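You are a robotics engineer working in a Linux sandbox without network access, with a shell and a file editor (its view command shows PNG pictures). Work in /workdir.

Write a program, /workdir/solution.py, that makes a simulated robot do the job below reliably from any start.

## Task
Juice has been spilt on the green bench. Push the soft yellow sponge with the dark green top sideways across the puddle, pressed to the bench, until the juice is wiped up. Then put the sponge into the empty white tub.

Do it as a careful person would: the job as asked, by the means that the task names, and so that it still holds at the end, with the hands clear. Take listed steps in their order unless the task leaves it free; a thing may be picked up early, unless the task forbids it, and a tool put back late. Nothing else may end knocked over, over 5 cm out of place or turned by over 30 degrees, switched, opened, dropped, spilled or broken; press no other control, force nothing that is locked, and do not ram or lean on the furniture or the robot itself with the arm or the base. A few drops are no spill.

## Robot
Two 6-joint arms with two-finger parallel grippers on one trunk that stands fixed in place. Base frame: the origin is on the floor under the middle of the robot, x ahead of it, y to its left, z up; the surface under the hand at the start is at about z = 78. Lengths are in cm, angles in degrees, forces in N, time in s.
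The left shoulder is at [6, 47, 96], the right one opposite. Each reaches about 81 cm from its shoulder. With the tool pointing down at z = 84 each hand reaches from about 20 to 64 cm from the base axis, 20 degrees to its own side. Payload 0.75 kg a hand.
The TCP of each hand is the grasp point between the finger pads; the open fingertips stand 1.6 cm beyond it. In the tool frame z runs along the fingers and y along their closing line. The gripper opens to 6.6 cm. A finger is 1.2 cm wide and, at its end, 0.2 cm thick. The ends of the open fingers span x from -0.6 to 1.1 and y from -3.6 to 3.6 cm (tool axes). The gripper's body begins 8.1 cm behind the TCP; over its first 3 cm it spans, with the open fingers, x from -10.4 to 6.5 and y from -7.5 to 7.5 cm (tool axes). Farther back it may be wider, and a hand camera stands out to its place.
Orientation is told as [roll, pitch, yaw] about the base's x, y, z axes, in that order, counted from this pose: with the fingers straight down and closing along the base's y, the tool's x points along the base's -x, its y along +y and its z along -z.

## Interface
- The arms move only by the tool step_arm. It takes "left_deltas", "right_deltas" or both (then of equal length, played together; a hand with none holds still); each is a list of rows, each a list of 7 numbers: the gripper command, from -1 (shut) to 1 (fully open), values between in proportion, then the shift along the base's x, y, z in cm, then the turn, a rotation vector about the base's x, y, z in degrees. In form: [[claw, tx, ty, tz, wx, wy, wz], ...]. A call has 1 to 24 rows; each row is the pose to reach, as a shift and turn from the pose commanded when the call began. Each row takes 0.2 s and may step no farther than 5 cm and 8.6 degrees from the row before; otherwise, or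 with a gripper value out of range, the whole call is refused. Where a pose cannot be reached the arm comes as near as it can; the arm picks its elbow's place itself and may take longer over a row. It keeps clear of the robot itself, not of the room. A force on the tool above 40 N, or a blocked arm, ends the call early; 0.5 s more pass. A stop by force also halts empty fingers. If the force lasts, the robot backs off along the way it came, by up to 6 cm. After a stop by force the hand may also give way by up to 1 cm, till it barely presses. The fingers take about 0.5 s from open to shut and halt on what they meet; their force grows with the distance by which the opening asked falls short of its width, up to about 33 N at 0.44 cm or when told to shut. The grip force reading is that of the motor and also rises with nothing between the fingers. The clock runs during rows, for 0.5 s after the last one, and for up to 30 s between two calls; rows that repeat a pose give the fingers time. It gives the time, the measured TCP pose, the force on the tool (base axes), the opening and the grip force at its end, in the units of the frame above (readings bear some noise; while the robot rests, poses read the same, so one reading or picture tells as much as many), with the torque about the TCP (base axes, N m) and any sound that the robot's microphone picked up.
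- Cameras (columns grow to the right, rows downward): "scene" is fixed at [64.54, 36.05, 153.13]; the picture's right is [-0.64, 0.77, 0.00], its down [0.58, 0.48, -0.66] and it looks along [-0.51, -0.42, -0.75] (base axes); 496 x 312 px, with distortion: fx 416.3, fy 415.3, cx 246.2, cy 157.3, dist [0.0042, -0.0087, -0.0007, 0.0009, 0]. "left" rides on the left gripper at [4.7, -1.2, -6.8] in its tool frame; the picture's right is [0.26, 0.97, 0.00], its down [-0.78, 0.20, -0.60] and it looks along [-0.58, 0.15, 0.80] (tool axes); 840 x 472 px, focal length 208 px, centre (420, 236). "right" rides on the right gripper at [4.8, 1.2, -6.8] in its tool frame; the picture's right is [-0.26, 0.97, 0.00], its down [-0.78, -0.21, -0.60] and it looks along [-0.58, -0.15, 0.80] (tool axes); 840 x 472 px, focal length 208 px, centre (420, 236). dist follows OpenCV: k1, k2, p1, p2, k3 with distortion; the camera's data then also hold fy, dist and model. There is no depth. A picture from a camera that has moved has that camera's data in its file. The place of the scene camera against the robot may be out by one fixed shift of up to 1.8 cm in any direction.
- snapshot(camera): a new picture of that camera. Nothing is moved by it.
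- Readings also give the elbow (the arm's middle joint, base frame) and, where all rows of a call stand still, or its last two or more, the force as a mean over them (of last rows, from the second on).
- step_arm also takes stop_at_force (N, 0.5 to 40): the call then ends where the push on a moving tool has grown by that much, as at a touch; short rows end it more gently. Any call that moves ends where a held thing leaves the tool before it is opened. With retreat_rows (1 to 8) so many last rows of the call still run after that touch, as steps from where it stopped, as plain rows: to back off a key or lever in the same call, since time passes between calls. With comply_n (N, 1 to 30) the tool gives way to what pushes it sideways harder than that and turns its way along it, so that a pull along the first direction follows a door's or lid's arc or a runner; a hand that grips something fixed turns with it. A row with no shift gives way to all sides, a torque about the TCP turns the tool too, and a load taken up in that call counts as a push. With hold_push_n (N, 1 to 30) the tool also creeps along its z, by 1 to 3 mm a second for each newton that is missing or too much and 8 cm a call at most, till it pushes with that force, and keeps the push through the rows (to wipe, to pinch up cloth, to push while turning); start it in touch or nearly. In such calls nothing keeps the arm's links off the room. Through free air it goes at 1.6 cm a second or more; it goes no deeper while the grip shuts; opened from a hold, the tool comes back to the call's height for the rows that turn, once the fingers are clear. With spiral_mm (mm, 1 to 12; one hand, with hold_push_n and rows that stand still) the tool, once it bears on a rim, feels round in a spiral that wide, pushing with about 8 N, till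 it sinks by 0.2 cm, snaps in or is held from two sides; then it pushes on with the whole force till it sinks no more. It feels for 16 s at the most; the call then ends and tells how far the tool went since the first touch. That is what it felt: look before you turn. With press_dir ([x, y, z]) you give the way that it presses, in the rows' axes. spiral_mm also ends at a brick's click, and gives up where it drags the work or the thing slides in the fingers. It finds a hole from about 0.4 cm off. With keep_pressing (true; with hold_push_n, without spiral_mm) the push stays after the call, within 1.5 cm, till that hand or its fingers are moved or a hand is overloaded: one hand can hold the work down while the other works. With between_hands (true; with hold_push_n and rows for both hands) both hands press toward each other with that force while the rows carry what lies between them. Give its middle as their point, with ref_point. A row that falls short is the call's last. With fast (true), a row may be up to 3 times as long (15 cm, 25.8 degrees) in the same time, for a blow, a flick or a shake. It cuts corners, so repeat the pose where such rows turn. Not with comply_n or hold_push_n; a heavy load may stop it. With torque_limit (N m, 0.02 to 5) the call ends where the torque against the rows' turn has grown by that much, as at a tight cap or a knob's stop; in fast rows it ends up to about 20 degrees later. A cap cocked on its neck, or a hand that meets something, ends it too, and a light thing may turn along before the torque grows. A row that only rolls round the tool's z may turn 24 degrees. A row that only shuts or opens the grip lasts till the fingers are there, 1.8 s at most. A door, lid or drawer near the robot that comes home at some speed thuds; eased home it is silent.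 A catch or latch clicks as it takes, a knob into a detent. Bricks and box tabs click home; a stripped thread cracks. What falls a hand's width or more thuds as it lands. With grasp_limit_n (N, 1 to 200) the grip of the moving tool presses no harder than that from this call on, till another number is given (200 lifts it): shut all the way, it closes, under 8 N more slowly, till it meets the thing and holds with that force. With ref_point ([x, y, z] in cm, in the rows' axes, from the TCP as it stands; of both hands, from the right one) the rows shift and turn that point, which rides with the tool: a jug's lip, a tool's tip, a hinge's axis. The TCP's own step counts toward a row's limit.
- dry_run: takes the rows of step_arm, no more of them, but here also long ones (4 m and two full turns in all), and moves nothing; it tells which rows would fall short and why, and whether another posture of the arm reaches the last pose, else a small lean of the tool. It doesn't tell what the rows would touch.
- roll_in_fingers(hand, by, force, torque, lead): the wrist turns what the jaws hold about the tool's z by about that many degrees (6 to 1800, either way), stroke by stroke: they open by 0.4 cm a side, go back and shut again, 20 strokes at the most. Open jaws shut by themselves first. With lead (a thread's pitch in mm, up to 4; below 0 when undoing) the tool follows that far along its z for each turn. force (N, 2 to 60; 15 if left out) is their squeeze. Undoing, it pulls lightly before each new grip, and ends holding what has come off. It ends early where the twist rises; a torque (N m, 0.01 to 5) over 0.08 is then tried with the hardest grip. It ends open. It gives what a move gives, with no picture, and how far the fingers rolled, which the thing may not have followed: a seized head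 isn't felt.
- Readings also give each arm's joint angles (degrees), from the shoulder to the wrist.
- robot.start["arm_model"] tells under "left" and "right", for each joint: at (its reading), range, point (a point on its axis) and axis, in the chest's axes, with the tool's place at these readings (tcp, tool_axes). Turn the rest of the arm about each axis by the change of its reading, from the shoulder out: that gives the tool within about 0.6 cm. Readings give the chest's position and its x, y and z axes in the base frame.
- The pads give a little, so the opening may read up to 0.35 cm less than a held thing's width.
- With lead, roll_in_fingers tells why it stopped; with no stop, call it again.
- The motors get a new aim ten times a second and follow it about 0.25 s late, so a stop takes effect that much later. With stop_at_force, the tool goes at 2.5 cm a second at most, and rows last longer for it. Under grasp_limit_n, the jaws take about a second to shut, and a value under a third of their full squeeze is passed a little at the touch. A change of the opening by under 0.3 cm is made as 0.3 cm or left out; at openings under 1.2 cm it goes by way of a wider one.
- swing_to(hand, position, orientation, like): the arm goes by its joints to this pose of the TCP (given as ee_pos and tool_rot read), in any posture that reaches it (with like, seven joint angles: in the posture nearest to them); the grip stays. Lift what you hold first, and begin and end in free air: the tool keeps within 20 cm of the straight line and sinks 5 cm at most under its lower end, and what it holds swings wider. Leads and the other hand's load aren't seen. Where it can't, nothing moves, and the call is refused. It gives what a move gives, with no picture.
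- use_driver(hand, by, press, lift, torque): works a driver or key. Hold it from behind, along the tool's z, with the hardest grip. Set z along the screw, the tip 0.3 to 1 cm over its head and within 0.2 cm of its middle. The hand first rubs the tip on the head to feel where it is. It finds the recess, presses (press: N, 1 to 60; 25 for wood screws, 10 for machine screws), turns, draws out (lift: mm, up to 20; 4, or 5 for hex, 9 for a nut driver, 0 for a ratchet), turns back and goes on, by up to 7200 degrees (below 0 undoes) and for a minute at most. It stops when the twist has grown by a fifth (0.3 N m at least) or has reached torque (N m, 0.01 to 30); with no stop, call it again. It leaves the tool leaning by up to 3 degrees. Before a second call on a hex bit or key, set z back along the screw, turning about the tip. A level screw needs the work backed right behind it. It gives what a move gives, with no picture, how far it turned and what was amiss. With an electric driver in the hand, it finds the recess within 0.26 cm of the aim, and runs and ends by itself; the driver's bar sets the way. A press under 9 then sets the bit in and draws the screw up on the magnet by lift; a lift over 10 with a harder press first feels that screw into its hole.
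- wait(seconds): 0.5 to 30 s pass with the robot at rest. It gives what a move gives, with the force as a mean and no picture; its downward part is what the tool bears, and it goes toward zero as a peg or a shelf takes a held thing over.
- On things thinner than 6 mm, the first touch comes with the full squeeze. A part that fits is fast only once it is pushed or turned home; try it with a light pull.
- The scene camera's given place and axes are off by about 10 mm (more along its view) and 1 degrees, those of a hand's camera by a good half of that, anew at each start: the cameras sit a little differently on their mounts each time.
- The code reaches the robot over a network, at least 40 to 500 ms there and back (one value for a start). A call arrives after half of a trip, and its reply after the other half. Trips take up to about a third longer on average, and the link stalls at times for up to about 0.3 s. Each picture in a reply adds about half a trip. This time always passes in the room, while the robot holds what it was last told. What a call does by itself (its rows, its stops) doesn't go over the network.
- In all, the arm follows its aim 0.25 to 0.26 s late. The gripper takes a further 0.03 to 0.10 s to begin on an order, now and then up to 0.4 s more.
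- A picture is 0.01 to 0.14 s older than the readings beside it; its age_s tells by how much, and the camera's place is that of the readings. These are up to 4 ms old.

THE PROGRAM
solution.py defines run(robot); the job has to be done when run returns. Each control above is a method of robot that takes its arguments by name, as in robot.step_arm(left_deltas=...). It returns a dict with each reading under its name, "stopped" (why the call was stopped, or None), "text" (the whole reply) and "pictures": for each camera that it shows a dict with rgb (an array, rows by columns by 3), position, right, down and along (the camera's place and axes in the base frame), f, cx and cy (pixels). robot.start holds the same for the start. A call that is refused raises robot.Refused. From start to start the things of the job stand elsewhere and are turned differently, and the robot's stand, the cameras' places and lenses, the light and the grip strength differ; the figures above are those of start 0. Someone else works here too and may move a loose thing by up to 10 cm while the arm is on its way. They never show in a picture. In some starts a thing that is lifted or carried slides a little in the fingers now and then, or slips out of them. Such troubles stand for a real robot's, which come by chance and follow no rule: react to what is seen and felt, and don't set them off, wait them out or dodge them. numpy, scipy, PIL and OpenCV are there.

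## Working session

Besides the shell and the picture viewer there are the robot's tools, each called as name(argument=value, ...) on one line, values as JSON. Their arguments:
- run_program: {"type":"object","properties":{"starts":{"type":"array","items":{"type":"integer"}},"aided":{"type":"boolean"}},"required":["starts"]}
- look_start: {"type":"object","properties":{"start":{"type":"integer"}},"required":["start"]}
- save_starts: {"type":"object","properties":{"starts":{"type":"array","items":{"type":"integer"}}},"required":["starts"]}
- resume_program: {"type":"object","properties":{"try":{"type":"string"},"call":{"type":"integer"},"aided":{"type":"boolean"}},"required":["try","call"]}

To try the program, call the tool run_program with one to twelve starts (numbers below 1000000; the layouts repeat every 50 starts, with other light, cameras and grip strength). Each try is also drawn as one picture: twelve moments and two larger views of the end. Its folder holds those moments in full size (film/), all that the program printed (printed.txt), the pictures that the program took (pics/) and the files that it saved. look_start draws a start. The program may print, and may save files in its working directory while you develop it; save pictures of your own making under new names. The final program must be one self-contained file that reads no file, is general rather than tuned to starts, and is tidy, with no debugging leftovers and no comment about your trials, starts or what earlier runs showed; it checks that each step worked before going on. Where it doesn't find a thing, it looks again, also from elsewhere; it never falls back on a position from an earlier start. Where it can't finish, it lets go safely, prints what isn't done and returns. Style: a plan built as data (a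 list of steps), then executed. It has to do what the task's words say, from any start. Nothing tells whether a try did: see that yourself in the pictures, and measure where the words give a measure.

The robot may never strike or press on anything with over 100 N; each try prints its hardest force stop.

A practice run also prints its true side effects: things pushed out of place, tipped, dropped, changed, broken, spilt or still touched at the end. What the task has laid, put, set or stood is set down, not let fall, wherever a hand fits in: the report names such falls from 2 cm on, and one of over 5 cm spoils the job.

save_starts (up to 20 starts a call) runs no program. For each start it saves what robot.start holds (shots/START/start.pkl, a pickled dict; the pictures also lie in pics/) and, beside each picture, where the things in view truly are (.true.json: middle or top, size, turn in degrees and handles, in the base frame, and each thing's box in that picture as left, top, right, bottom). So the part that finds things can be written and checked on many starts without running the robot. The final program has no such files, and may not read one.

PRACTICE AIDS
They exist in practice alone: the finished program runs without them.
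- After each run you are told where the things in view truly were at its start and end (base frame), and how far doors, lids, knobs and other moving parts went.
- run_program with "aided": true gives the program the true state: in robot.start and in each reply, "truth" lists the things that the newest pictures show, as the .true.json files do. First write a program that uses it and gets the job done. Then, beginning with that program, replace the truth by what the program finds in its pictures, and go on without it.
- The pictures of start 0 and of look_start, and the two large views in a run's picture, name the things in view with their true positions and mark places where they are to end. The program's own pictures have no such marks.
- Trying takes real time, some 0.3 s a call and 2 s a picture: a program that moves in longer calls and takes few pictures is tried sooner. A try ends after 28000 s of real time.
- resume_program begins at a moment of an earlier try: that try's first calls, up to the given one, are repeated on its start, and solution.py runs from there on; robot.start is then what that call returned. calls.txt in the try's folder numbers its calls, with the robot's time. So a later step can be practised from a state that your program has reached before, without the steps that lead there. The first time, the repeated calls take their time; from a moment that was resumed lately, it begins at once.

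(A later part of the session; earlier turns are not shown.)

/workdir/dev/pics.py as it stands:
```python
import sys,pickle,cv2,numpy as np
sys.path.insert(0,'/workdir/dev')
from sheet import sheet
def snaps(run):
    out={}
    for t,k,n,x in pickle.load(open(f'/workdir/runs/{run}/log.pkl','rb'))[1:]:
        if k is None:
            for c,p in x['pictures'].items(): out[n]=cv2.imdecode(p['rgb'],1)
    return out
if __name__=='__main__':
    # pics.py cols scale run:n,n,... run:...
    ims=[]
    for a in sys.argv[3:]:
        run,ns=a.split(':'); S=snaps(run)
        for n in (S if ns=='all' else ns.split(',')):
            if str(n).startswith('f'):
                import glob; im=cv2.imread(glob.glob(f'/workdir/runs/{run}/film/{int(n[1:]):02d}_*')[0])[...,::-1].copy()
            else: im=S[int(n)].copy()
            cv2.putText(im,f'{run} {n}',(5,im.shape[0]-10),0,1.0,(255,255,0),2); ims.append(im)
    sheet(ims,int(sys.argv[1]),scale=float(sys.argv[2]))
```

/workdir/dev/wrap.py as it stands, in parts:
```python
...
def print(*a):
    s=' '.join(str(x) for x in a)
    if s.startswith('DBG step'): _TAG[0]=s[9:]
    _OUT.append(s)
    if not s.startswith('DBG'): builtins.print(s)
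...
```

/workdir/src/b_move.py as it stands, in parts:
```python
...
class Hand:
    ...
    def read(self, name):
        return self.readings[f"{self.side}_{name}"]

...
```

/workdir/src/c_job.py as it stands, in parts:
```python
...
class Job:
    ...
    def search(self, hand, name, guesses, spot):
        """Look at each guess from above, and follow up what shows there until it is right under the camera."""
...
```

View /workdir/dev/m0.png

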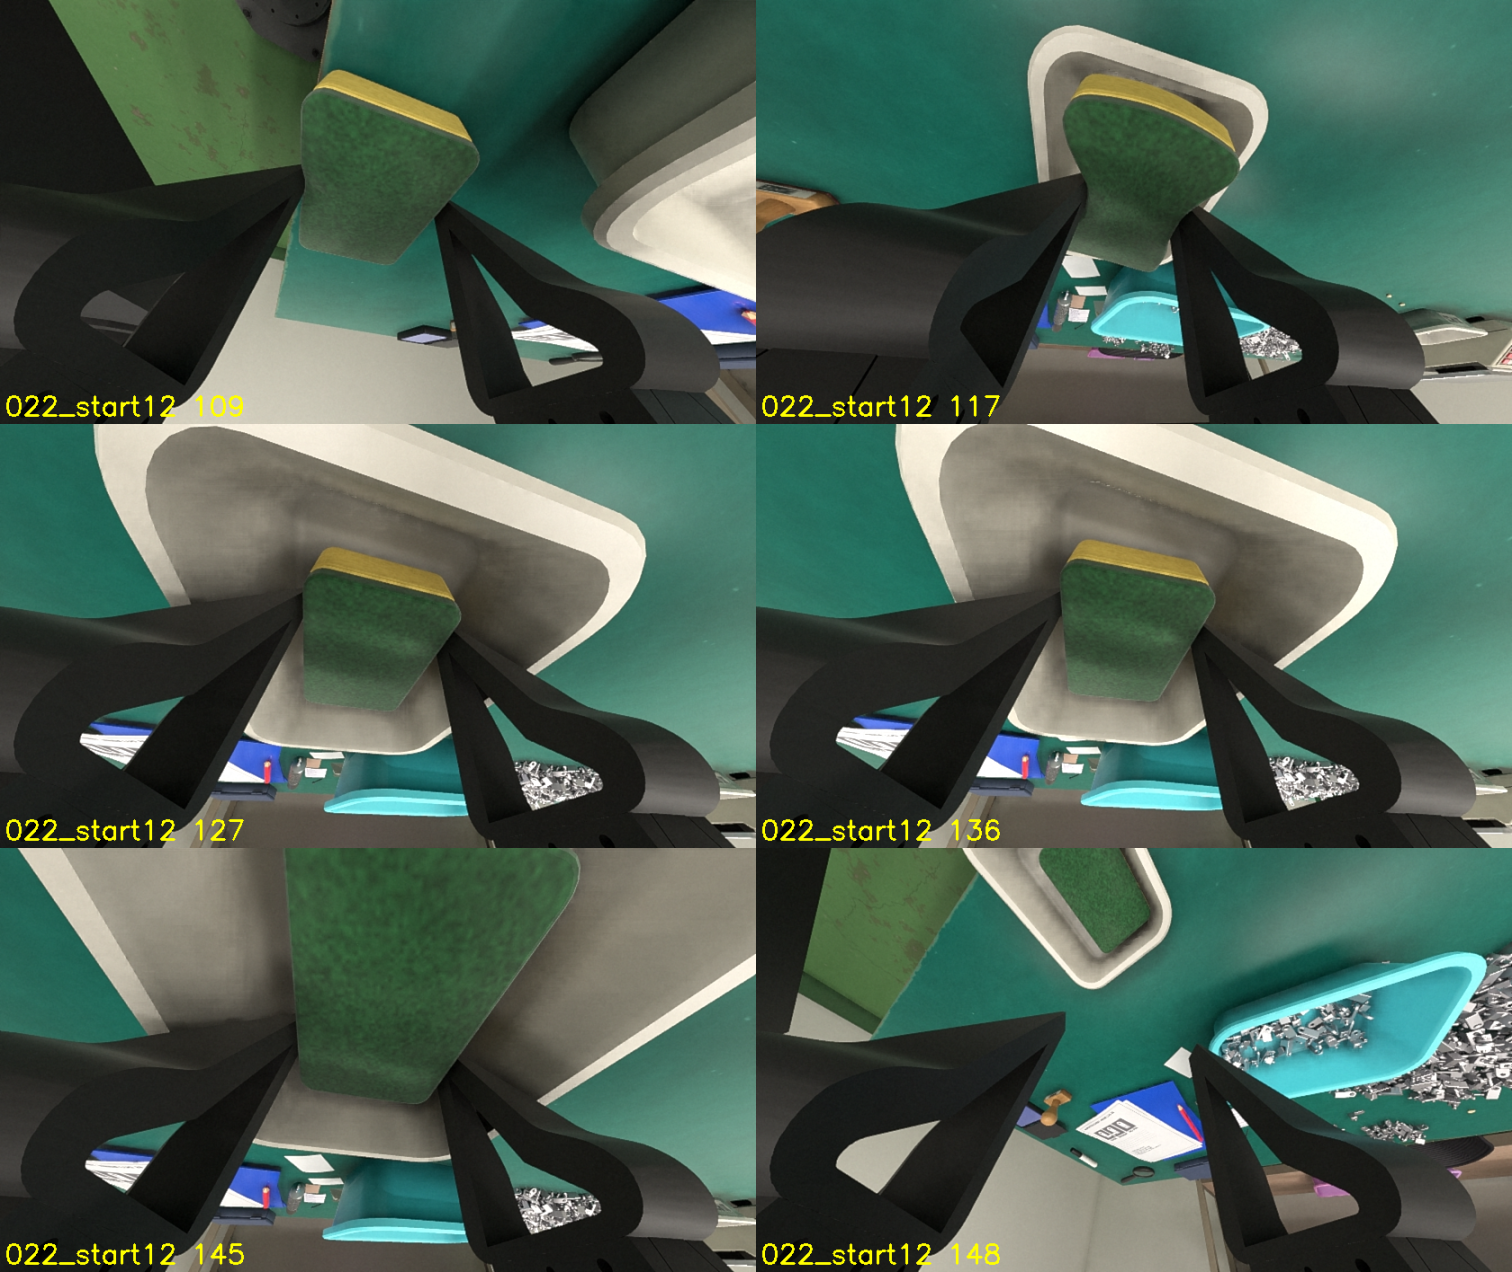

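```bash
cd /workdir && cat dev/sheet.py; ls -la dev/*.png; cat dev/x_snag.py; cat dev/x_tub.py; grep -c "DBG between" runs/0[12]*/trace.txt | tr '\n' ' '; echo; grep -H "DBG between" runs/0[12]*/trace.txt | awk '$3>0.5'
```

```text
import pickle,cv2,numpy as np,sys
def pics(path):
    L=pickle.load(open(path,'rb')); out=[]
    for t,rows,kw,x in L[1:]:
        if rows is None:
            for c,p in x['pictures'].items(): out.append((t,c,p,x))
    return out
def sheet(ims,cols,out='dev/m0.png',scale=0.5):
    ims=[cv2.resize(i,(int(840*scale),int(472*scale)),interpolation=cv2.INTER_AREA) for i in ims]
    while len(ims)%cols: ims.append(np.zeros_like(ims[0]))
    cv2.imwrite(out,np.vstack([np.hstack(ims[k:k+cols]) for k in range(0,len(ims),cols)])[...,::-1])
if __name__=='__main__':
    ims=[]
    for s in (2,9,12,18):
        for t,c,p,x in pics(f'runs/004_start{s}/log.pkl'):
            if t in('hi2',): continue
            im=p['rgb'].copy(); cv2.putText(im,f'{s} {t}',(5,460),0,1.2,(255,255,0),2); ims.append(im)
    sheet(ims,4,scale=.45)
-rw-r--r-- 1 agent agent 2345020 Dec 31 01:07 dev/m0.png
-rw-r--r-- 1 agent agent 1104578 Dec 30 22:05 dev/m1.png
def run(robot):
    job=Job(robot); hand=job.hands['right']; job.park(job.hands['left'])
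    if [t for t in robot.start['truth'] if t['name']=='sponge'][0]['centre'][1]>-10: job.park(hand); hand=job.hands['left']
    job.find_sponge(hand); job.hover_over_sponge(hand); hand.lift(HOVER_Z)
    def true():
        t=[t for t in hand.readings['truth'] if t['name']=='sponge'][0]; cc=np.array(t['corners'])[:,:2]
        e=max([cc[1]-cc[0]+cc[2]-cc[3],cc[2]-cc[1]+cc[3]-cc[0]],key=np.linalg.norm)
        return np.array(t['centre'][:2]),bearing(e),t['top_z']-81.2
    c,y,_=true(); off=job.seen[SPONGE].xy-c; dy=wrap(job.seen[SPONGE].yaw-y,180); home=c
    for k,(w,how) in enumerate(((3.6,'push'),(4.6,'push'),(4.6,'roll'),(3.6,'roll'),(3.6,'slide'),(4.6,'push'),(3.6,'push'),(4.6,'slide'),(4.6,'roll'),(3.6,'push'))):
        c0,y,top=true()
        if top>0.3: print('DBG E still hooked'); break
        hover=hand.pose_along(c0+off,HOVER_Z,y+dy,spare=2.5); across=heading(hover[3]+90); along=heading(hover[3]); side=1 if (c0-home)@across>=0 else -1
        def finger_at(gap, depth, roll, side, base=hover):
            pose = make_pose(base[:2] + side * (3.3 + gap) * across, SPONGE_TOP - depth, base[3], base[4], -side * roll)
            pose[:3] -= tool_axes(pose) @ [0, side * FULL_OPENING / 2, FINGER_TIP]
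            return pose
        def state(s):
            c,_,top=true(); p=hand.pose; tip=p[:3]+tool_axes(p)@[0, s * FULL_OPENING / 2, FINGER_TIP]
            return '(%.1f %.1f %.0f|%.1f %.1f)'%((tip[:2]-off-c)@across*s-3.2,SPONGE_TOP-tip[2],abs(p[5]),-(c-c0)@across*s if how!='slide' else (c-c0)@along,top)
        hand.travel(finger_at(0.7,-1.2,20,side),0.6)
        for p in [(0.7,0.3,18),(0.4,0.9,16),(-0.2,0.9,14),(-0.5,0.9,10),(-1.1,0.9,0),(-1.1,2.3 if w==3.6 else 1.5,0)]: hand.follow([finger_at(*p,side)],step=0.4)
        hand.set_opening(w); o=' g%.1f'%hand.read('gripper_force'); hand.set_opening(6.6); c0=true()[0]
        s=-side
        for attempt in range(4):
            base=hand.pose; base[3:]=hover[3:]; o+=state(s)
            if how=='slide' and attempt==0:
                d=-1 if (c0-home)@along>=0 else 1
                hand.follow([make_pose(base[:2]+d*6*along,*base[2:])],step=0.7); o+=state(s)
                hand.follow([at_height(hand.pose,HOVER_Z)],step=0.7); o+=state(s)
            else:
                path=[(-0.2,1.0,0),(-0.5,1.0,4),(-1.0,0.9,16),(0.2,0.9,16),(0.4,-2.0,12)] if how!='roll' else [(0,1.0,0),(0,1.0,4),(0,0.9,16),(1.0,0.9,16),(1.2,-2.0,12)]
                for p in path: hand.follow([finger_at(*p,s,base)],step=0.4 if p[1]>0 else 0.8); o+=state(s)
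            if true()[2]<0.3: break
            hand.view(); o+='\nDBG E      HOOKED, again '
            hand.go(make_pose(hand.pose[:2],81.8,*hover[3:]),0.5,step=0.7); s=s if attempt!=1 else -s
        print('DBG E',k,w,how,s,o)
def run(robot):
    job=Job(robot); hand=job.hands['left']
    T=lambda n:[t for t in hand.readings['truth'] if t['name']==n][0]
    job.find_tub(hand); tub=job.seen[TUB]; t0=np.array(T('spare tub')['centre'][:2])
    p=hand.pose_along(tub.xy,BENCH_Z+9,tub.yaw); along=heading(p[3]); across=heading(p[3]+90)
    def tubstate():
        t=T('spare tub'); d=np.array(t['centre'][:2])-t0; q=hand.pose
        return '[hand %.1f %.1f tip %.1f w %.2f | tub %.1f %.1f z%.1f yaw %.0f]'%((q[:2]-tub.xy)@along,(q[:2]-tub.xy)@across,q[2]-BENCH_Z-1.6,hand.read('grip_width'),d@along,d@across,t['centre'][2],t['yaw'])
    hand.travel(p,0.5); hand.view(); print('DBG T lean',p[4],'off',tub.xy-t0,tubstate())
    for h in (2.6,2.0,1.4):
        hand.set_opening(3.6); hand.go(at_height(p,BENCH_Z+h+1.6),0.3,step=0.7); hand.set_opening(6.6); print('DBG T open',h,tubstate())
    hand.set_opening(3.6); hand.go(at_height(p,BENCH_Z+2.6+1.6),0.3,step=0.7); hand.set_opening(6.6)
    for d in (2,3,4,5,6,0,-2,-3,-4,-5,-6,0):
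        hand.follow([make_pose(p[:2]+d*along,BENCH_Z+2.6+1.6,*p[3:])],step=0.5); print('DBG T slide',d,tubstate())
    hand.lift(TRAVEL_Z)
    hand=job.hands['right']; job.park(job.hands['left'])
    job.find_sponge(hand); job.hover_over_sponge(hand); hand.lift(HOVER_Z)
    def true():
        t=T('sponge'); cc=np.array(t['corners'])[:,:2]
        e=max([cc[1]-cc[0]+cc[2]-cc[3],cc[2]-cc[1]+cc[3]-cc[0]],key=np.linalg.norm)
        return np.array(t['centre'][:2]),bearing(e),t['top_z']-81.2,t['centre'][2]-79.6
    c,y,_,_=true(); off=job.seen[SPONGE].xy-c; dy=wrap(job.seen[SPONGE].yaw-y,180); home=c
    for k,(shift,drop,slide) in enumerate(((0,1.7,0),(2,0.6,4),(0,1.7,0),(3,0.6,3),(0,1.7,0),(2,0.9,4),(0,0.6,6),(2,1.7,0),(3,0.9,3),(2,0.6,4))):
        c0,y,top,_=true()
        if top>0.3: print('DBG E still hooked'); break
        hover=hand.pose_along(c0+off,HOVER_Z,y+dy,spare=2.5); across=heading(hover[3]+90); along=heading(hover[3]); side=1 if (c0-home)@across>=0 else -1
        hover[:2]-=shift*along
        def finger_at(gap, depth, roll, side, base=hover):
            pose = make_pose(base[:2] + side * (3.3 + gap) * across, SPONGE_TOP - depth, base[3], base[4], -side * roll)
            pose[:3] -= tool_axes(pose) @ [0, side * FULL_OPENING / 2, FINGER_TIP]
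            return pose
        def state():
            c,y,top,mid=true(); p=hand.pose; tip=p[:3]+tool_axes(p)@[0,0,FINGER_TIP]
            return '(%.1f %.1f d%.1f y%.0f|%.1f %.1f)'%((tip[:2]-off-c)@along,(tip[:2]-off-c)@across,SPONGE_TOP-tip[2],wrap(y+dy-p[3],180),mid,top)
        hand.travel(finger_at(0.7,-1.2,20,side),0.6)
        for p in [(0.7,0.3,18),(0.4,0.9,16),(-0.2,0.9,14),(-0.5,0.9,10),(-1.1,0.9,0),(-1.1,1.6,0)]: hand.follow([finger_at(*p,side)],step=0.4)
        hand.set_opening(4.4); o=' g%.1f'%hand.read('gripper_force')+state(); base=hand.pose
        hand.go(at_height(base,base[2]+3)); o+=state(); hand.go(at_height(base,base[2]+drop),0.25,step=0.6); o+=state()+' open '
        hand.set_opening(6.6); o+=state(); q=hand.pose
        if slide: hand.follow([make_pose(q[:2]-slide*along,*q[2:])],step=0.6); o+=state()
        hand.follow([at_height(hand.pose,HOVER_Z)],step=0.7); o+=state()
        if true()[2]>0.3:
            o+='\nDBG E    HOOKED '; hand.go(at_height(hand.pose,81.2),0.4,step=0.7); o+=state(); q=hand.pose
            hand.follow([make_pose(q[:2]-(6.5-shift)*along,*q[2:])],step=0.6); o+=state(); hand.follow([at_height(hand.pose,HOVER_Z)],step=0.7); o+=state()
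        print('DBG E',k,shift,drop,slide,o)
runs/010_start0/trace.txt:0 runs/010_start1/trace.txt:0 runs/010_start3/trace.txt:0 runs/011_start0/trace.txt:2 runs/011_start12/trace.txt:10 runs/011_start3/trace.txt:2 runs/011_start7/trace.txt:2 runs/012_start12/trace.txt:4 runs/012_start14/trace.txt:2 runs/012_start5/trace.txt:2 runs/012_start9/trace.txt:2 runs/013_start1/trace.txt:2 runs/013_start13/trace.txt:2 runs/013_start18/trace.txt:2 runs/013_start2/trace.txt:2 runs/013_start59/trace.txt:2 runs/013_start62/trace.txt:2 runs/014_start50/trace.txt:2 runs/014_start53/trace.txt:2 runs/014_start54/trace.txt:2 runs/014_start56/trace.txt:2 runs/014_start58/trace.txt:2 runs/014_start60/trace.txt:2 runs/014_start61/trace.txt:2 runs/014_start65/trace.txt:2 runs/014_start66/trace.txt:2 runs/014_start67/trace.txt:2 runs/015_start50/trace.txt:2 runs/015_start53/trace.txt:1 runs/015_start54/trace.txt:2 runs/015_start56/trace.txt:2 runs/015_start58/trace.txt:2 runs/015_start60/trace.txt:2 runs/015_start65/trace.txt:3 runs/015_start66/trace.txt:1 runs/016_start103/trace.txt:1 runs/016_start116/trace.txt:2 runs/016_start53/trace.txt:2 runs/019_start27/trace.txt:7 runs/019_start77/trace.txt:2 runs/020_start12/trace.txt:2 runs/020_start27/trace.txt:2 runs/021_start12/trace.txt:4 runs/021_start27/trace.txt:3 runs/021_start64/trace.txt:3 runs/021_start75/trace.txt:3 runs/022_start12/trace.txt:4 runs/022_start27/trace.txt:2 runs/022_start64/trace.txt:2 runs/022_start75/trace.txt:3 
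runs/011_start12/trace.txt:DBG between 4.6660156
runs/011_start12/trace.txt:DBG between 5.5688477
runs/011_start12/trace.txt:DBG between 2.2697754
runs/011_start12/trace.txt:DBG between 2.6035156
runs/011_start12/trace.txt:DBG between 2.5043945
runs/012_start12/trace.txt:DBG between 5.75
runs/012_start12/trace.txt:DBG between 6.0
runs/013_start18/trace.txt:DBG between 0.6875
runs/019_start27/trace.txt:DBG between 1.8154297
runs/019_start27/trace.txt:DBG between 1.0
runs/019_start27/trace.txt:DBG between 4.9921875
runs/019_start27/trace.txt:DBG between 3.5949707
runs/019_start27/trace.txt:DBG between 2.9279785
runs/020_start27/trace.txt:DBG between 1.2109375
runs/021_start12/trace.txt:DBG between 5.75
runs/021_start12/trace.txt:DBG between 6.007324
runs/021_start12/trace.txt:DBG between 6.0
runs/021_start64/trace.txt:DBG between 6.0
runs/021_start64/trace.txt:DBG between 5.6223145
runs/021_start64/trace.txt:DBG between 5.75
runs/021_start75/trace.txt:DBG between 6.25
runs/021_start75/trace.txt:DBG between 5.5
runs/021_start75/trace.txt:DBG between 5.75
runs/022_start12/trace.txt:DBG between 6.0
runs/022_start12/trace.txt:DBG between 6.0
runs/022_start12/trace.txt:DBG between 6.0
```

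```bash
cd /workdir && cat > dev/tubslide.py <<'EOF'
import glob,re,sys,numpy as np
for f in sorted(glob.glob('runs/0[12]*/trace.txt')):
    if f<'runs/012': continue
    L=open(f).read().split('\n')
    idx=[i for i,l in enumerate(L) if l.startswith('DBG step put the sponge into')]
    for i in idx:
        j=next((k for k in range(i+1,len(L)) if L[k].startswith('DBG step')),len(L))
        seg=L[i:j]; tub=[l for l in seg if l.startswith('DBG tub') and 'xy=' in l]
        if not tub: continue
        xy=lambda l:np.array([float(v) for v in re.search(r'xy=array\(\[(.*?)\]',l).group(1).split(',')])
        after=[l for l in L[j:] if l.startswith('DBG sight white tub') and 'xy=' in l]
        rows=[]; on=False
        for l in seg:
            m=re.search(r'-> \[(.*?)\] rot \[(.*?)\].* w (\S+) g',l)
            if m:
                w=float(m.group(3))
                if w>6 : on=True
                if on: rows.append('%.1f/%.2f'%(float(m.group(1).split(',')[2]),w))
            if l.startswith('DBG between'): rows.append('B%.1f'%float(l.split()[2]))
        held=[l for l in L[:i] if l.startswith('DBG held_at')][-1]
        rise=held.split(']')[-1]
        print(f[5:-10],'rise %.2f'%float(rise),'moved %.1f'%np.linalg.norm(xy(after[-1])-xy(tub[-1])) if after else '-',' '.join(rows))
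EOF
python3 dev/tubslide.py
```

```text
012_start12 rise -0.38 moved 0.8 82.2/6.59 81.5/6.57 B5.8 82.8/6.59 82.8/6.59 B6.0 81.5/6.59 81.5/6.59 B0.0 86.3/6.59
012_start14 rise -0.07 moved 0.3 81.7/6.58 81.4/6.58 B0.0 86.0/6.58
012_start5 rise 0.43 moved 0.4 81.2/6.55 81.2/6.55 B0.0 85.4/6.55
012_start9 rise 0.14 moved 0.8 81.7/6.59 81.6/6.59 B0.0 85.9/6.59
013_start1 rise 0.02 moved 0.4 81.6/6.60 81.5/6.60 81.7/6.60 81.6/6.60 81.5/6.60 B0.0 86.0/6.60
013_start13 rise -0.18 moved 0.3 81.7/6.60 81.7/6.60 81.8/6.60 81.8/6.60 81.7/6.60 B0.0 86.3/6.60
013_start18 rise -0.37 moved 0.1 82.1/6.60 81.5/6.60 82.1/6.60 82.3/6.60 82.2/6.60 B0.0 86.3/6.60
013_start2 rise 0.04 moved 0.2 81.8/6.56 81.6/6.57 81.8/6.57 81.9/6.57 81.8/6.57 B0.0 86.0/6.57
013_start59 rise 0.14 moved 0.3 81.6/6.57 81.4/6.55 81.6/6.57 81.7/6.57 81.8/6.57 B0.0 85.8/6.57
013_start62 rise -0.19 moved 0.9 81.9/6.59 81.5/6.54 81.5/6.59 82.0/6.59 82.0/6.59 B0.0 86.1/6.59
014_start50 rise 0.42 moved 0.8 81.4/6.59 81.3/6.59 81.3/6.59 81.5/6.59 81.3/6.59 B0.0 85.6/6.59
014_start53 rise -0.01 moved 0.4 81.9/6.55 81.7/6.55 81.9/6.55 82.0/6.55 82.0/6.55 B0.0 85.9/6.55
014_start54 rise 0.52 moved 0.9 81.2/6.55 81.2/6.55 81.2/6.55 81.2/6.55 81.4/6.55 B0.0 85.0/6.55
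014_start56 rise 0.02 moved 0.3 81.8/6.58 81.5/6.58 81.7/6.58 81.9/6.58 81.8/6.58 B0.0 85.9/6.58
014_start58 rise 0.07 moved 0.9 81.6/6.61 81.5/6.61 81.4/6.57 81.5/6.61 81.6/6.61 B0.0 85.8/6.61
014_start60 rise -0.19 moved 0.2 81.9/6.54 81.9/6.54 81.6/6.57 81.8/6.55 82.1/6.55 B0.0 86.3/6.55
014_start61 rise -0.09 moved 0.4 81.8/6.60 81.7/6.60 81.9/6.60 81.9/6.60 81.9/6.60 B0.0 86.1/6.60
014_start65 rise 0.17 moved 0.4 81.7/6.59 81.2/6.59 81.7/6.59 81.9/6.59 81.9/6.59 B0.0 85.7/6.59
014_start66 rise -0.03 moved 0.3 81.6/6.60 81.4/6.60 81.8/6.60 81.7/6.60 81.7/6.60 B0.0 86.0/6.60
014_start67 rise 0.40 moved 0.5 81.3/6.59 81.2/6.61 81.1/6.61 81.3/6.61 81.3/6.61 B0.0 85.5/6.61
015_start50 rise 0.46 moved 0.7 81.2/6.59 81.0/6.55 81.0/6.59 81.2/6.59 81.4/6.59 B0.0 85.5/6.59
015_start54 rise 0.51 moved 0.9 81.1/6.58 81.1/6.58 81.1/6.61 81.1/6.61 81.4/6.58 B0.0 85.1/6.61
015_start56 rise -0.00 moved 0.6 81.8/6.55 81.6/6.55 81.6/6.58 82.0/6.58 81.8/6.58 B0.0 86.0/6.58
015_start58 rise 0.15 moved 0.5 81.7/6.61 81.7/6.61 81.3/6.57 81.6/6.61 81.7/6.61 B0.0 85.7/6.61
015_start60 rise -0.18 moved 0.3 81.7/6.60 81.7/6.60 81.7/6.60 81.7/6.60 81.8/6.59 B0.0 86.1/6.60
015_start65 rise 0.16 moved 0.4 81.3/6.58 81.2/6.58 81.4/6.58 81.5/6.58 81.5/6.58 B0.0 85.9/6.58
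016_start116 rise -0.01 moved 0.5 81.6/6.58 81.5/6.58 81.7/6.58 81.7/6.57 81.7/6.57 B0.0 86.0/6.58
016_start53 rise -0.04 moved 0.4 81.7/6.59 81.6/6.59 81.7/6.59 81.9/6.59 81.9/6.59 B0.0 86.0/6.59
019_start27 rise 0.05 moved 0.1 81.8/6.59 81.4/6.59 81.8/6.59 81.9/6.59 81.8/6.59 B0.0 86.0/6.59
019_start77 rise -0.01 moved 0.4 81.8/6.55 81.5/6.55 81.9/6.55 81.8/6.55 81.8/6.55 B0.0 86.2/6.55
020_start12 rise -0.01 moved 1.0 81.8/6.59 81.2/6.55 81.4/6.59 81.8/6.59 81.9/6.59 B0.0 86.0/6.59
020_start27 rise -0.07 moved 0.9 81.7/6.59 81.6/6.59 81.7/6.59 81.9/6.59 81.7/6.59 B1.2 85.8/6.59
022_start12 rise -0.10 moved 9.3 81.7/6.59 81.4/6.54 81.4/6.55 81.4/6.59 81.8/6.59 B6.0 82.2/6.59 82.5/6.59 82.0/6.59 82.2/6.59 81.5/6.57 81.8/6.59 82.3/6.59 82.3/6.59 B6.0 82.8/6.59 82.3/6.59 81.6/6.59 81.4/6.57 81.3/6.52 81.3/6.52 81.3/6.50 81.3/6.50 B6.0 85.1/6.59
022_start27 rise -0.14 moved 0.8 81.9/6.59 81.8/6.55 81.9/6.59 81.9/6.59 82.1/6.59 B0.0 85.9/6.59
022_start64 rise -0.08 moved 0.6 81.6/6.61 81.3/6.58 81.5/6.61 81.8/6.61 81.8/6.58 B0.0 85.9/6.61
022_start75 rise 0.02 moved 0.2 81.9/6.58 81.8/6.58 81.8/6.58 81.9/6.58 81.8/6.58 B0.0 86.0/6.58
```

```bash
cd /workdir && grep -n -A28 "DBG step put the sponge into" runs/012_start12/trace.txt | cut -c1-170; grep -B12 -A3 "DBG between [1-9]" runs/011_start12/trace.txt | cut -c1-170 | head -80
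```

```text
274:DBG step put the sponge into the tub
275-  #77 t100.1 l n3 d[-0.04  0.1   5.58] -> [33.62, -4.48, 88.64] rot [-3.1, -13.9, -84.0] F [-0.1, -1.4, -8.3] w 3.88 g 5.6   
276-      true sponge [33.7, -5.1, 86.5] top 88.6 corners [[30.5, -0.9, 85.1], [30.7, -9.6, 87.4], [37.0, -9.4, 85.2], [36.9, -0.9, 85.7]]
277-      true tub [44.6, 6.6, 80.7] yaw 4.0
278-  #78 t103.3 l n13 d[10.8  11.12 -1.5 ] -> [44.44, 6.16, 89.97] rot [0.8, -9.2, 5.8] F [-17.2, 19.3, -2.9] w 3.88 g 6.1   
279-      true sponge [45.4, 6.4, 88.1] top 90.4 corners [[41.0, 9.5, 87.7], [41.3, 3.3, 86.6], [50.0, 3.5, 88.6], [49.5, 9.9, 87.0]]
280-      true tub [44.6, 6.6, 80.7] yaw 4.0
281-  #79 t104.2 l n1 d[-0.18  0.05 -0.19] -> [44.37, 6.35, 88.18] rot [-0.8, -7.1, 6.4] F [15.6, -18.2, -0.4] w 3.88 g 5.8   
282-      true sponge [45.2, 6.6, 86.2] top 88.6 corners [[40.8, 9.6, 85.9], [41.1, 3.4, 85.0], [49.9, 3.7, 86.7], [49.3, 10.1, 84.9]]
283-      true tub [44.6, 6.6, 80.7] yaw 4.0
284-  #80 snap left
285-      true sponge [45.2, 6.6, 86.1] top 88.5 corners [[40.8, 9.6, 85.8], [41.0, 3.4, 84.9], [49.9, 3.7, 86.5], [49.3, 10.1, 84.8]]
286-      true tub [44.6, 6.6, 80.7] yaw 4.0
287-DBG tub 0.0 Sighting(xy=array([44.84,  6.29]), yaw=np.float64(6.656968228979743), coverage=0.4444444444444444, tilt=array([2.3 , 0.21]), rise=np.float64(0.25062533842
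288-  #81 t105.4 l n1 d[ 0.1   0.04 -1.55] -> [44.38, 6.35, 87.37] rot [-1.4, -7.2, 7.3] F [11.7, -13.1, 1.9] w 3.88 g 6.0   
289-      true sponge [45.3, 6.6, 85.4] top 87.7 corners [[40.8, 9.6, 85.0], [41.1, 3.3, 84.2], [50.0, 3.8, 85.9], [49.3, 10.1, 84.1]]
290-      true tub [44.6, 6.6, 80.7] yaw 4.0
291-  #82 t107.4 l n7 d[ 0.19  0.14 -5.67] -> [44.61, 6.33, 83.19] rot [-1.9, -7.9, 6.8] F [1.4, -2.7, 5.0] w 3.88 g 5.4   
292-      true sponge [45.5, 6.5, 81.2] top 83.5 corners [[41.1, 9.6, 80.8], [41.3, 3.3, 80.0], [50.1, 3.6, 81.8], [49.6, 9.9, 79.9]]
293-      true tub [44.6, 6.6, 80.7] yaw 4.0
294-  #83 t108.5 l n2 d[ 0.19 -0.47 -0.56] -> [44.73, 6.25, 82.16] rot [-1.7, -7.8, 7.1] F [-15.0, 16.0, 2.4] w 3.88 g 5.6   
295-      true sponge [45.6, 6.4, 80.3] top 82.5 corners [[41.2, 9.5, 79.7], [41.5, 3.2, 78.9], [50.2, 3.6, 81.2], [49.8, 9.9, 79.1]]
296-      true tub [44.6, 6.6, 80.7] yaw 4.0
297-  #84 t110.7 l n3 d[0. 0. 0.] -> [44.8, 6.19, 82.16] rot [-1.8, -7.9, 7.1] F [-6.7, 7.9, 3.7] w 6.59 g 0.0   
298-      true sponge [45.5, 6.4, 80.1] top 81.7 corners [[41.0, 9.3, 78.8], [41.1, 3.3, 81.3], [50.1, 3.5, 81.3], [49.9, 9.6, 78.8]]
299-      true tub [44.6, 6.6, 80.8] yaw 4.0
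300-  #85 t113.4 l n10 d[-5.66 -0.7   1.07] -> [39.16, 5.93, 81.47] rot [-0.4, -7.2, 6.8] F [15.9, -18.7, -5.2] w 6.57 g 0.2   
301-      true sponge [41.6, 6.1, 80.0] top 81.6 corners [[37.1, 9.1, 80.1], [37.2, 3.1, 81.3], [46.1, 3.2, 78.7], [46.0, 9.2, 78.7]]
302-      true tub [40.8, 6.0, 80.7] yaw 4.0
      true sponge [33.4, -10.0, 80.4] top 82.8 corners [[28.8, -7.0, 80.1], [32.1, -15.2, 79.2], [38.0, -13.0, 80.7], [34.7, -4.7, 81.5]]
      true tub [43.0, 11.7, 80.7] yaw 1.0
Could not take the sponge up: the fingers did not get round the sponge.
  #190 t221.0 l n3 d[0. 0. 0.] -> [33.72, -8.21, 83.63] rot [-22.1, -25.5, -53.4] F [-9.5, 12.2, 1.5] w 6.59 g 0.0   
      true sponge [33.4, -10.0, 80.4] top 82.8 corners [[28.8, -7.0, 80.1], [32.1, -15.3, 79.2], [38.0, -13.0, 80.6], [34.8, -4.8, 81.6]]
      true tub [43.0, 11.7, 80.7] yaw 1.0
  #191 t223.6 l n10 d[-2.39  4.93  1.11] -> [31.19, -3.25, 83.08] rot [-21.8, -25.0, -53.3] F [11.1, -17.3, -7.0] w 6.59 g 0.0   
      true sponge [30.8, -5.4, 80.2] top 82.3 corners [[26.4, -2.1, 79.6], [29.3, -10.6, 79.0], [35.3, -8.7, 80.7], [32.4, -0.2, 81.3]]
      true tub [43.0, 11.7, 80.7] yaw 1.0
  #192 snap left
      true sponge [30.8, -5.3, 80.2] top 82.3 corners [[26.4, -2.1, 79.6], [29.3, -10.5, 79.0], [35.3, -8.6, 80.7], [32.4, -0.1, 81.3]]
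      true tub [43.0, 11.7, 80.7] yaw 1.0
DBG between 4.6660156
  #193 t228.5 l n20 d[ 3.15 -6.76 -2.09] -> [34.73, -9.97, 83.13] rot [-3.5, -27.6, -62.5] F [-10.9, 22.0, 2.7] w 6.59 g 0.0   
      true sponge [35.0, -10.5, 79.7] top 81.4 corners [[29.8, -8.8, 78.6], [35.5, -15.9, 80.9], [40.2, -12.1, 80.8], [34.7, -5.1, 81.0]]
      true tub [43.0, 11.7, 80.7] yaw 1.0
  #194 t230.5 l n7 d[ 1.8  -3.55 -0.04] -> [36.66, -13.63, 82.93] rot [-3.6, -27.5, -62.6] F [-14.9, 29.3, 2.3] w 6.59 g 0.1   
      true sponge [37.0, -13.9, 79.6] top 81.3 corners [[31.8, -12.4, 78.4], [37.6, -19.3, 80.9], [42.1, -15.4, 80.9], [36.3, -8.6, 78.4]]
      true tub [43.0, 11.7, 80.7] yaw 1.0
  #195 snap left
      true sponge [37.0, -13.9, 79.6] top 81.3 corners [[31.8, -12.5, 78.4], [37.6, -19.3, 80.9], [42.1, -15.4, 80.9], [36.3, -8.6, 78.4]]
      true tub [43.0, 11.7, 80.7] yaw 1.0
DBG between 5.5688477
  #196 t235.3 l n20 d[-5.36 10.05  0.62] -> [31.1, -3.25, 81.68] rot [-3.6, -26.4, -61.4] F [9.2, -17.8, -7.0] w 6.59 g 0.1   
      true sponge [36.5, -13.7, 79.6] top 81.2 corners [[31.8, -11.1, 80.9], [35.9, -19.1, 78.3], [41.2, -16.3, 80.9], [37.1, -8.4, 79.7]]
      true tub [43.0, 11.7, 80.7] yaw 1.0
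--
      true sponge [36.0, -13.9, 79.8] top 81.7 corners [[31.1, -11.5, 78.8], [35.6, -19.3, 78.7], [41.0, -16.2, 80.8], [36.5, -8.5, 80.9]]
      true tub [43.0, 11.7, 80.7] yaw 1.0
Could not take the sponge up: the fingers did not get round the sponge.
  #242 t281.8 l n3 d[0. 0. 0.] -> [36.06, -11.94, 82.69] rot [-22.7, -30.0, -48.7] F [-11.1, 14.6, 2.5] w 6.59 g 0.0   
      true sponge [36.0, -13.8, 79.8] top 81.6 corners [[31.1, -11.5, 78.8], [35.6, -19.2, 78.7], [41.0, -16.2, 80.8], [36.5, -8.4, 80.9]]
      true tub [43.0, 11.7, 80.7] yaw 1.0
  #243 t284.4 l n10 d[-2.58  4.72  1.05] -> [33.33, -7.06, 81.82] rot [-22.5, -29.3, -48.6] F [12.5, -19.0, -6.6] w 6.59 g 0.0   
      true sponge [33.3, -9.6, 79.8] top 81.6 corners [[28.7, -6.8, 80.7], [32.4, -15.0, 81.0], [38.0, -12.5, 78.8], [34.3, -4.3, 78.6]]
      true tub [43.0, 11.7, 80.7] yaw 1.0
  #244 snap left
      true sponge [33.3, -9.6, 79.8] top 81.6 corners [[28.7, -6.8, 80.7], [32.4, -14.9, 81.0], [38.0, -12.4, 78.8], [34.3, -4.3, 78.6]]
      true tub [43.0, 11.7, 80.7] yaw 1.0
DBG between 2.2697754
  #245 t289.3 l n20 d[ 3.61 -6.5  -0.9 ] -> [37.05, -13.76, 83.02] rot [-3.0, -32.5, -59.5] F [-13.4, 26.6, 0.9] w 6.59 g 0.1   
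      true sponge [35.4, -11.1, 79.6] top 81.2 corners [[30.6, -8.7, 78.3], [35.0, -16.4, 80.9], [40.2, -13.4, 79.7], [35.7, -5.7, 80.9]]
      true tub [43.0, 11.7, 80.7] yaw 1.0
--
      true sponge [35.2, -11.3, 80.1] top 82.2 corners [[30.3, -8.9, 79.4], [34.6, -16.7, 79.2], [40.2, -13.7, 80.7], [35.9, -5.8, 80.8]]
      true tub [43.0, 11.7, 80.7] yaw 1.0
Could not take the sponge up: the fingers did not get round the sponge.
  #268 t315.6 l n3 d[0. 0. 0.] -> [35.12, -8.96, 82.32] rot [-23.0, -29.4, -45.4] F [3.9, -8.1, -2.6] w 6.59 g 0.0   
      true sponge [35.2, -11.3, 80.1] top 82.2 corners [[30.3, -8.9, 79.4], [34.6, -16.7, 79.3], [40.2, -13.7, 80.7], [35.9, -5.8, 80.8]]
      true tub [43.0, 11.7, 80.7] yaw 1.0
  #269 t318.2 l n10 d[-2.78  4.44  0.58] -> [32.25, -4.34, 82.08] rot [-22.8, -29.3, -45.3] F [11.1, -15.3, -8.3] w 6.59 g 0.1   
      true sponge [32.3, -7.0, 80.1] top 82.1 corners [[27.6, -4.1, 79.4], [31.2, -12.3, 78.8], [37.0, -9.9, 80.8], [33.4, -1.7, 81.3]]
      true tub [43.0, 11.7, 80.7] yaw 1.0
  #270 snap left
      true sponge [32.3, -7.0, 80.1] top 82.1 corners [[27.6, -4.1, 79.3], [31.2, -12.3, 78.8], [36.9, -9.9, 80.8], [33.4, -1.7, 81.3]]
      true tub [43.0, 11.7, 80.7] yaw 1.0
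DBG between 2.6035156
  #271 t323.1 l n20 d[ 3.86 -6.23 -1.11] -> [36.18, -10.66, 83.06] rot [-4.3, -32.4, -55.6] F [-11.9, 20.9, 2.3] w 6.59 g 0.0   
      true sponge [36.9, -12.9, 80.7] top 83.6 corners [[32.6, -9.5, 80.2], [35.7, -18.3, 80.6], [41.3, -16.3, 81.2], [38.2, -7.5, 81.0]]
      true tub [43.0, 11.7, 80.7] yaw 1.0
  #272 t325.1 l n7 d[ 2.17 -3.34 -0.04] -> [38.36, -14.09, 82.76] rot [-4.3, -32.3, -55.6] F [-15.3, 28.4, 2.4] w 6.59 g 0.0   
      true sponge [39.3, -16.3, 80.5] top 83.2 corners [[34.9, -13.0, 79.6], [38.1, -21.7, 80.6], [43.7, -19.5, 81.4], [40.4, -10.9, 80.5]]
      true tub [43.0, 11.7, 80.7] yaw 1.0
  #273 snap left
      true sponge [39.3, -16.3, 80.5] top 83.2 corners [[34.9, -13.0, 79.6], [38.2, -21.7, 80.6], [43.7, -19.6, 81.4], [40.4, -10.9, 80.6]]
      true tub [43.0, 11.7, 80.7] yaw 1.0
DBG between 2.5043945
  #274 t329.9 l n20 d[-6.6   9.89  0.76] -> [31.93, -3.93, 81.74] rot [-4.2, -30.8, -55.0] F [10.5, -17.5, -7.2] w 6.59 g 0.1   
      true sponge [39.3, -15.7, 79.6] top 81.2 corners [[34.5, -13.2, 80.9], [38.8, -21.1, 80.9], [44.0, -18.2, 80.9], [39.8, -10.3, 80.9]]
      true tub [43.0, 11.7, 80.7] yaw 1.0
```

```bash
cd /workdir && sed -n 112,122p runs/022_start12/calls.txt | cut -c1-200; head -3 runs/022_start12/calls.txt | cut -c1-200; for s in 27 64 75; do grep -A3 "DBG step put the sponge into" runs/022_start$s/trace.txt | cut -c1-150; grep "DBG held_at" runs/022_start$s/trace.txt | tail -1; done; grep -n -B3 -A30 "DBG step put the sponge into" runs/022_start75/trace.txt | cut -c1-250 | head -90
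```

```text
112 139.9 s step_arm
113 140.8 s step_arm
114 142.0 s step_arm
115 145.0 s step_arm
116 145.9 s step_arm
117 146.0 s snapshot
118 147.7 s step_arm
119 148.5 s step_arm
120 150.7 s step_arm
121 151.6 s step_arm
122 154.4 s step_arm
1 0.3 s snapshot
2 2.0 s step_arm
3 2.1 s snapshot
DBG step put the sponge into the tub
  #116 t181.8 l n3 d[-0.06  0.09  5.58] -> [39.75, -1.02, 88.2] rot [0.3, -20.0, -101.5] F [-2.4, 2.4, -9.7] w 4.00 g 6.4   
  #117 t184.6 l n10 d[-2.38 19.12 -0.74] -> [37.54, 17.43, 89.39] rot [2.5, -18.0, -64.2] F [13.2, -11.2, -1.8] w 4.00 g 6.2   
  #118 t185.6 l n1 d[-0.31  0.38 -2.45] -> [37.4, 17.83, 88.58] rot [0.6, -18.1, -63.2] F [1.8, -3.9, 5.2] w 4.00 g 6.9   
DBG held_at [  40.02   -1.17   80.53 -101.28   19.59    0.25] [-0.03  1.94] -0.14200543489439257
DBG step put the sponge into the tub
  #113 t162.3 l n3 d[-0.    0.13  5.61] -> [30.86, -3.67, 88.3] rot [-1.4, -7.8, -104.8] F [0.2, -1.0, -8.7] w 3.94 g 6.9   
  #114 t164.7 l n8 d[ 5.45 15.29 -0.64] -> [36.4, 11.13, 89.01] rot [-0.6, -4.8, -85.5] F [13.6, -16.0, -3.0] w 3.94 g 6.7   
  #115 snap left
DBG held_at [  30.66   -3.92   80.71 -105.06    8.27   -0.13] [ 1.2  -0.07] -0.07576060088026364
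DBG step put the sponge into the tub
  #111 t172.5 l n3 d[-0.04  0.09  5.15] -> [32.61, -0.5, 87.85] rot [-1.9, 0.0, -106.0] F [-2.0, 2.3, -8.3] w 3.65 g 7.0   
  #112 t175.1 l n9 d[ 7.06 16.79 -0.28] -> [39.75, 15.82, 88.93] rot [-0.9, -1.3, -106.9] F [15.0, -13.5, -1.0] w 3.65 g 7.2   
  #113 snap left
--
DBG step put the sponge into the tub
  #166 t250.8 l n3 d[-0.03  0.1   5.04] -> [33.7, -0.87, 87.99] rot [-1.6, -1.9, -106.5] F [-1.2, 2.2, -8.1] w 3.86 g 6.9   
  #167 t254.3 l n13 d[-0.32 24.42 -0.47] -> [33.31, 23.07, 89.53] rot [-0.4, -1.7, -105.9] F [12.2, -10.5, -1.3] w 3.86 g 6.8   
  #168 t255.6 l n1 d[-0.04  0.25 -2.32] -> [33.38, 23.41, 88.25] rot [-0.5, -1.0, -105.6] F [1.6, -2.2, 6.1] w 3.86 g 6.7   
DBG held_at [  33.62   -0.78   80.79 -106.85    2.12   -0.23] [ 1.08 -0.45] 0.019337171628808745
172-  #108 t168.6 l n3 d[0. 0. 0.] -> [32.58, -0.5, 80.59] rot [-1.3, -0.7, -105.9] F [-0.1, 1.0, 1.6] w 3.71 g 8.6  stopped in row 3 (left hand): the held thing left the tool; the commanded pose is now the measured one 
173-  #109 t169.8 l n2 d[0. 0. 0.] -> [32.58, -0.51, 80.61] rot [-1.3, -0.7, -105.9] F [0.2, 0.0, 1.7] w 3.68 g 8.3   
174-  #110 t171.0 l n2 d[ 0.15 -0.25  4.07] -> [32.52, -0.36, 83.0] rot [-1.9, -0.1, -105.9] F [-1.9, 2.9, -8.0] w 3.65 g 7.0   
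175:DBG step put the sponge into the tub
176-  #111 t172.5 l n3 d[-0.04  0.09  5.15] -> [32.61, -0.5, 87.85] rot [-1.9, 0.0, -106.0] F [-2.0, 2.3, -8.3] w 3.65 g 7.0   
177-  #112 t175.1 l n9 d[ 7.06 16.79 -0.28] -> [39.75, 15.82, 88.93] rot [-0.9, -1.3, -106.9] F [15.0, -13.5, -1.0] w 3.65 g 7.2   
178-  #113 snap left
179-DBG tub 0.0 None
180-  #114 t177.4 l n4 d[-5.9   1.8  -0.85] -> [34.0, 17.78, 88.48] rot [-0.7, -1.1, -107.4] F [12.5, -11.4, -1.2] w 3.65 g 7.7   
181-  #115 snap left
182-DBG tub -6.0 None
183-  #116 t180.3 l n6 d[11.67 -3.42 -1.19] -> [45.39, 14.3, 88.06] rot [-0.7, -1.2, -107.0] F [-17.2, 12.6, -1.9] w 3.65 g 7.6   
184-  #117 snap left
185-DBG tub 6.0 None
186-  #118 t182.4 l n3 d[-5.87  1.52  0.99] -> [39.85, 15.91, 87.9] rot [-1.2, -0.7, -107.0] F [14.9, -12.7, -2.5] w 3.65 g 7.5   
187-  #119 snap left
188-DBG tub 0.0 None
189-  #120 t184.8 l n4 d[-5.91  1.83  0.17] -> [33.86, 17.68, 88.55] rot [-0.9, -0.7, -107.0] F [11.9, -12.6, -1.6] w 3.65 g 7.3   
190-  #121 snap left
191-DBG tub -6.0 None
192-  #122 t187.8 l n7 d[11.8  -3.33 -1.26] -> [45.33, 14.25, 87.98] rot [-0.8, -1.0, -107.0] F [-17.0, 13.1, -2.7] w 3.65 g 7.5   
193-  #123 snap left
194-DBG tub 6.0 None
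195-  #124 t190.0 l n3 d[-5.81  1.57  1.07] -> [40.05, 15.95, 87.9] rot [-1.3, -0.8, -106.9] F [15.3, -12.8, -1.7] w 3.65 g 7.2   
196-  #125 snap left
197-DBG tub 0.0 None
198-  #126 t192.4 l n4 d[-6.07  1.83  0.17] -> [33.85, 17.79, 88.42] rot [-1.0, -0.8, -107.3] F [12.5, -11.9, -2.2] w 3.65 g 8.0   
199-  #127 snap left
200-DBG tub -6.0 None
201-  #128 t195.4 l n7 d[11.82 -3.43 -1.13] -> [45.13, 14.34, 88.12] rot [-0.4, -0.9, -107.3] F [-16.8, 12.9, -2.3] w 3.65 g 7.3   
202-  #129 snap left
203-DBG tub 6.0 None
204-Could not put the sponge into the tub: the tub was not seen to stand still.
205-  #130 t198.4 l n19 d[-12.92 -14.9   -0.06] -> [47.43, 4.49, 87.75] rot [-0.6, -0.7, -106.5] F [-6.5, 6.9, 1.6] w 3.65 g 8.0   left hand out of reach, approached as far as the arm can: row 7 (row 7: the arm is stretched; short by 2.1 cm and 0.0 d
--
253-  #163 t247.0 l n2 d[0. 0. 0.] -> [33.59, -0.81, 80.6] rot [-1.1, -2.6, -106.7] F [-1.7, 1.0, -0.1] w 4.03 g 6.2  stopped in row 2 (left hand): the held thing left the tool; the commanded pose is now the measured one 
254-  #164 t247.7 l n2 d[0. 0. 0.] -> [33.59, -0.81, 80.61] rot [-1.0, -2.6, -106.7] F [-1.0, 1.7, -0.1] w 4.03 g 6.2  stopped in row 1 (left hand): the held thing left the tool; the commanded pose is now the measured one 
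255-  #165 t249.4 l n2 d[ 0.17 -0.24  4.16] -> [33.64, -0.9, 83.19] rot [-1.7, -2.1, -106.9] F [-3.7, 6.1, -6.9] w 3.86 g 7.0   
256:DBG step put the sponge into the tub
257-  #166 t250.8 l n3 d[-0.03  0.1   5.04] -> [33.7, -0.87, 87.99] rot [-1.6, -1.9, -106.5] F [-1.2, 2.2, -8.1] w 3.86 g 6.9   
258-  #167 t254.3 l n13 d[-0.32 24.42 -0.47] -> [33.31, 23.07, 89.53] rot [-0.4, -1.7, -105.9] F [12.2, -10.5, -1.3] w 3.86 g 6.8   
259-  #168 t255.6 l n1 d[-0.04  0.25 -2.32] -> [33.38, 23.41, 88.25] rot [-0.5, -1.0, -105.6] F [1.6, -2.2, 6.1] w 3.86 g 6.7   
260-  #169 snap left
261-DBG tub 0.0 Sighting(shape=Shape(name='white tub', length=16.6, width=12.55, corner=2.6, top=5.45, skirt=0.6, band=1.7), xy=array([32.77, 21.17]), yaw=np.float64(75.08471747239936), coverage=0.5277777777777778, tilt=array([ 2.04, -1.16]), rise=np
262-  #170 t257.8 l n3 d[-0.42 -2.62 -0.15] -> [32.93, 21.05, 87.73] rot [-0.8, -0.8, -105.2] F [-7.8, 8.8, -0.6] w 3.86 g 6.6   
263-  #171 t260.2 l n8 d[-0.59  0.42 -6.31] -> [32.69, 21.21, 81.93] rot [-1.0, -0.5, -104.8] F [3.8, -2.7, 5.8] w 3.86 g 6.6   
264-  #172 t262.9 l n3 d[0. 0. 0.] -> [32.63, 21.16, 81.86] rot [-1.2, -0.8, -105.0] F [-1.0, -0.2, 0.5] w 6.58 g 0.2   
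265-  #173 t264.1 l n2 d[0.63 0.67 1.02] -> [32.83, 22.05, 81.78] rot [-1.5, -0.6, -104.6] F [11.1, -11.3, -4.6] w 6.58 g 0.1   
266-  #174 t265.3 l n2 d[0.28 0.96 0.08] -> [33.07, 22.93, 81.85] rot [-1.1, -0.9, -105.2] F [10.6, -10.2, -4.0] w 6.58 g 0.1   
267-  #175 t266.7 l n3 d[0.48 1.69 0.  ] -> [33.63, 24.64, 81.92] rot [-1.1, -0.9, -105.2] F [10.3, -9.9, -4.5] w 6.58 g 0.1   
268-  #176 t268.4 l n4 d[ 0.42  1.83 -0.07] -> [34.02, 26.25, 81.81] rot [-1.0, -0.9, -104.8] F [11.2, -8.8, -4.0] w 6.58 g 0.1   
269-  #177 snap left
270-DBG between 0.0
271-  #178 t270.9 l n6 d[ 0.31 -0.18  4.52] -> [34.13, 26.32, 86.04] rot [-1.2, -1.1, -105.0] F [-0.4, 0.1, -10.0] w 6.58 g 0.0   
272-DBG step check that the sponge is in the tub
273-  #179 t274.2 l n11 d[-0.86 -5.87 10.96] -> [33.75, 20.4, 98.01] rot [0.5, 1.4, -43.8] F [-11.1, 11.2, -5.5] w 6.58 g 0.2   
274-  #180 snap left
275-DBG sight white tub Sighting(shape=Shape(name='white tub', length=16.6, width=12.55, corner=2.6, top=5.45, skirt=0.6, band=1.7), xy=array([32.91, 21.29]), yaw=np.float64(74.38802053338921), coverage=1.0, tilt=array([ 1.46, -0.66]), rise=np.float6
276-  #181 snap left
277-DBG in tub 54.75293 0.0
278-DBG step withdraw
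279-  #182 t277.8 l n7 d[-2.27 10.89  3.91] -> [31.83, 30.82, 101.62] rot [-0.7, 0.9, -0.1] F [11.2, -7.7, 2.0] w 6.58 g 0.1   
280-The juice is wiped up and the sponge is in the tub.
```

```bash
cd /workdir && python3 dev/pics.py 2 0.9 022_start75:113,115,117,169; sed -n 204,215p runs/022_start75/trace.txt | cut -c1-200
```

```text
Could not put the sponge into the tub: the tub was not seen to stand still.
  #130 t198.4 l n19 d[-12.92 -14.9   -0.06] -> [47.43, 4.49, 87.75] rot [-0.6, -0.7, -106.5] F [-6.5, 6.9, 1.6] w 3.65 g 8.0   left hand out of reach, approached as far as the arm can: row 7 (row 7: t
  #131 t200.8 l n8 d[-14.74  -4.99   1.52] -> [32.65, -0.25, 87.59] rot [-1.6, 0.0, -106.2] F [14.3, -25.7, -1.0] w 3.65 g 7.3   
  #132 t203.4 l n9 d[-0.19  0.1  -8.31] -> [32.4, -0.33, 81.52] rot [-1.0, -1.0, -105.5] F [0.8, -0.1, 4.5] w 3.65 g 7.0   
  #133 t204.4 l n1 d[ 0.49 -0.3  -0.29] -> [32.55, -0.53, 80.97] rot [-1.1, -0.9, -106.1] F [-12.9, 21.2, 1.7] w 3.68 g 7.3   
  #134 t207.3 l n3 d[0. 0. 0.] -> [32.59, -0.55, 80.96] rot [-1.0, -0.9, -106.1] F [-0.6, 1.3, -0.1] w 6.61 g 0.1   
  #135 t208.5 l n2 d[0.43 0.74 1.07] -> [32.97, 0.36, 80.23] rot [-1.7, -0.3, -106.1] F [12.7, -22.2, -4.9] w 6.61 g 0.1   
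  #136 t209.7 l n2 d[0.15 0.96 0.72] -> [33.1, 1.23, 80.98] rot [-0.8, -1.0, -106.3] F [12.5, -21.3, -3.9] w 6.61 g 0.2   
  #137 t211.1 l n3 d[ 0.47  1.66 -0.03] -> [33.57, 2.9, 80.93] rot [-1.0, -0.8, -105.8] F [12.1, -21.6, -4.6] w 6.61 g 0.1   
  #138 t212.8 l n4 d[0.54 1.84 0.02] -> [34.05, 4.75, 81.17] rot [-0.8, -1.1, -105.9] F [12.6, -17.6, -4.3] w 6.61 g 0.0   
  #139 snap left
DBG between 0.0
```

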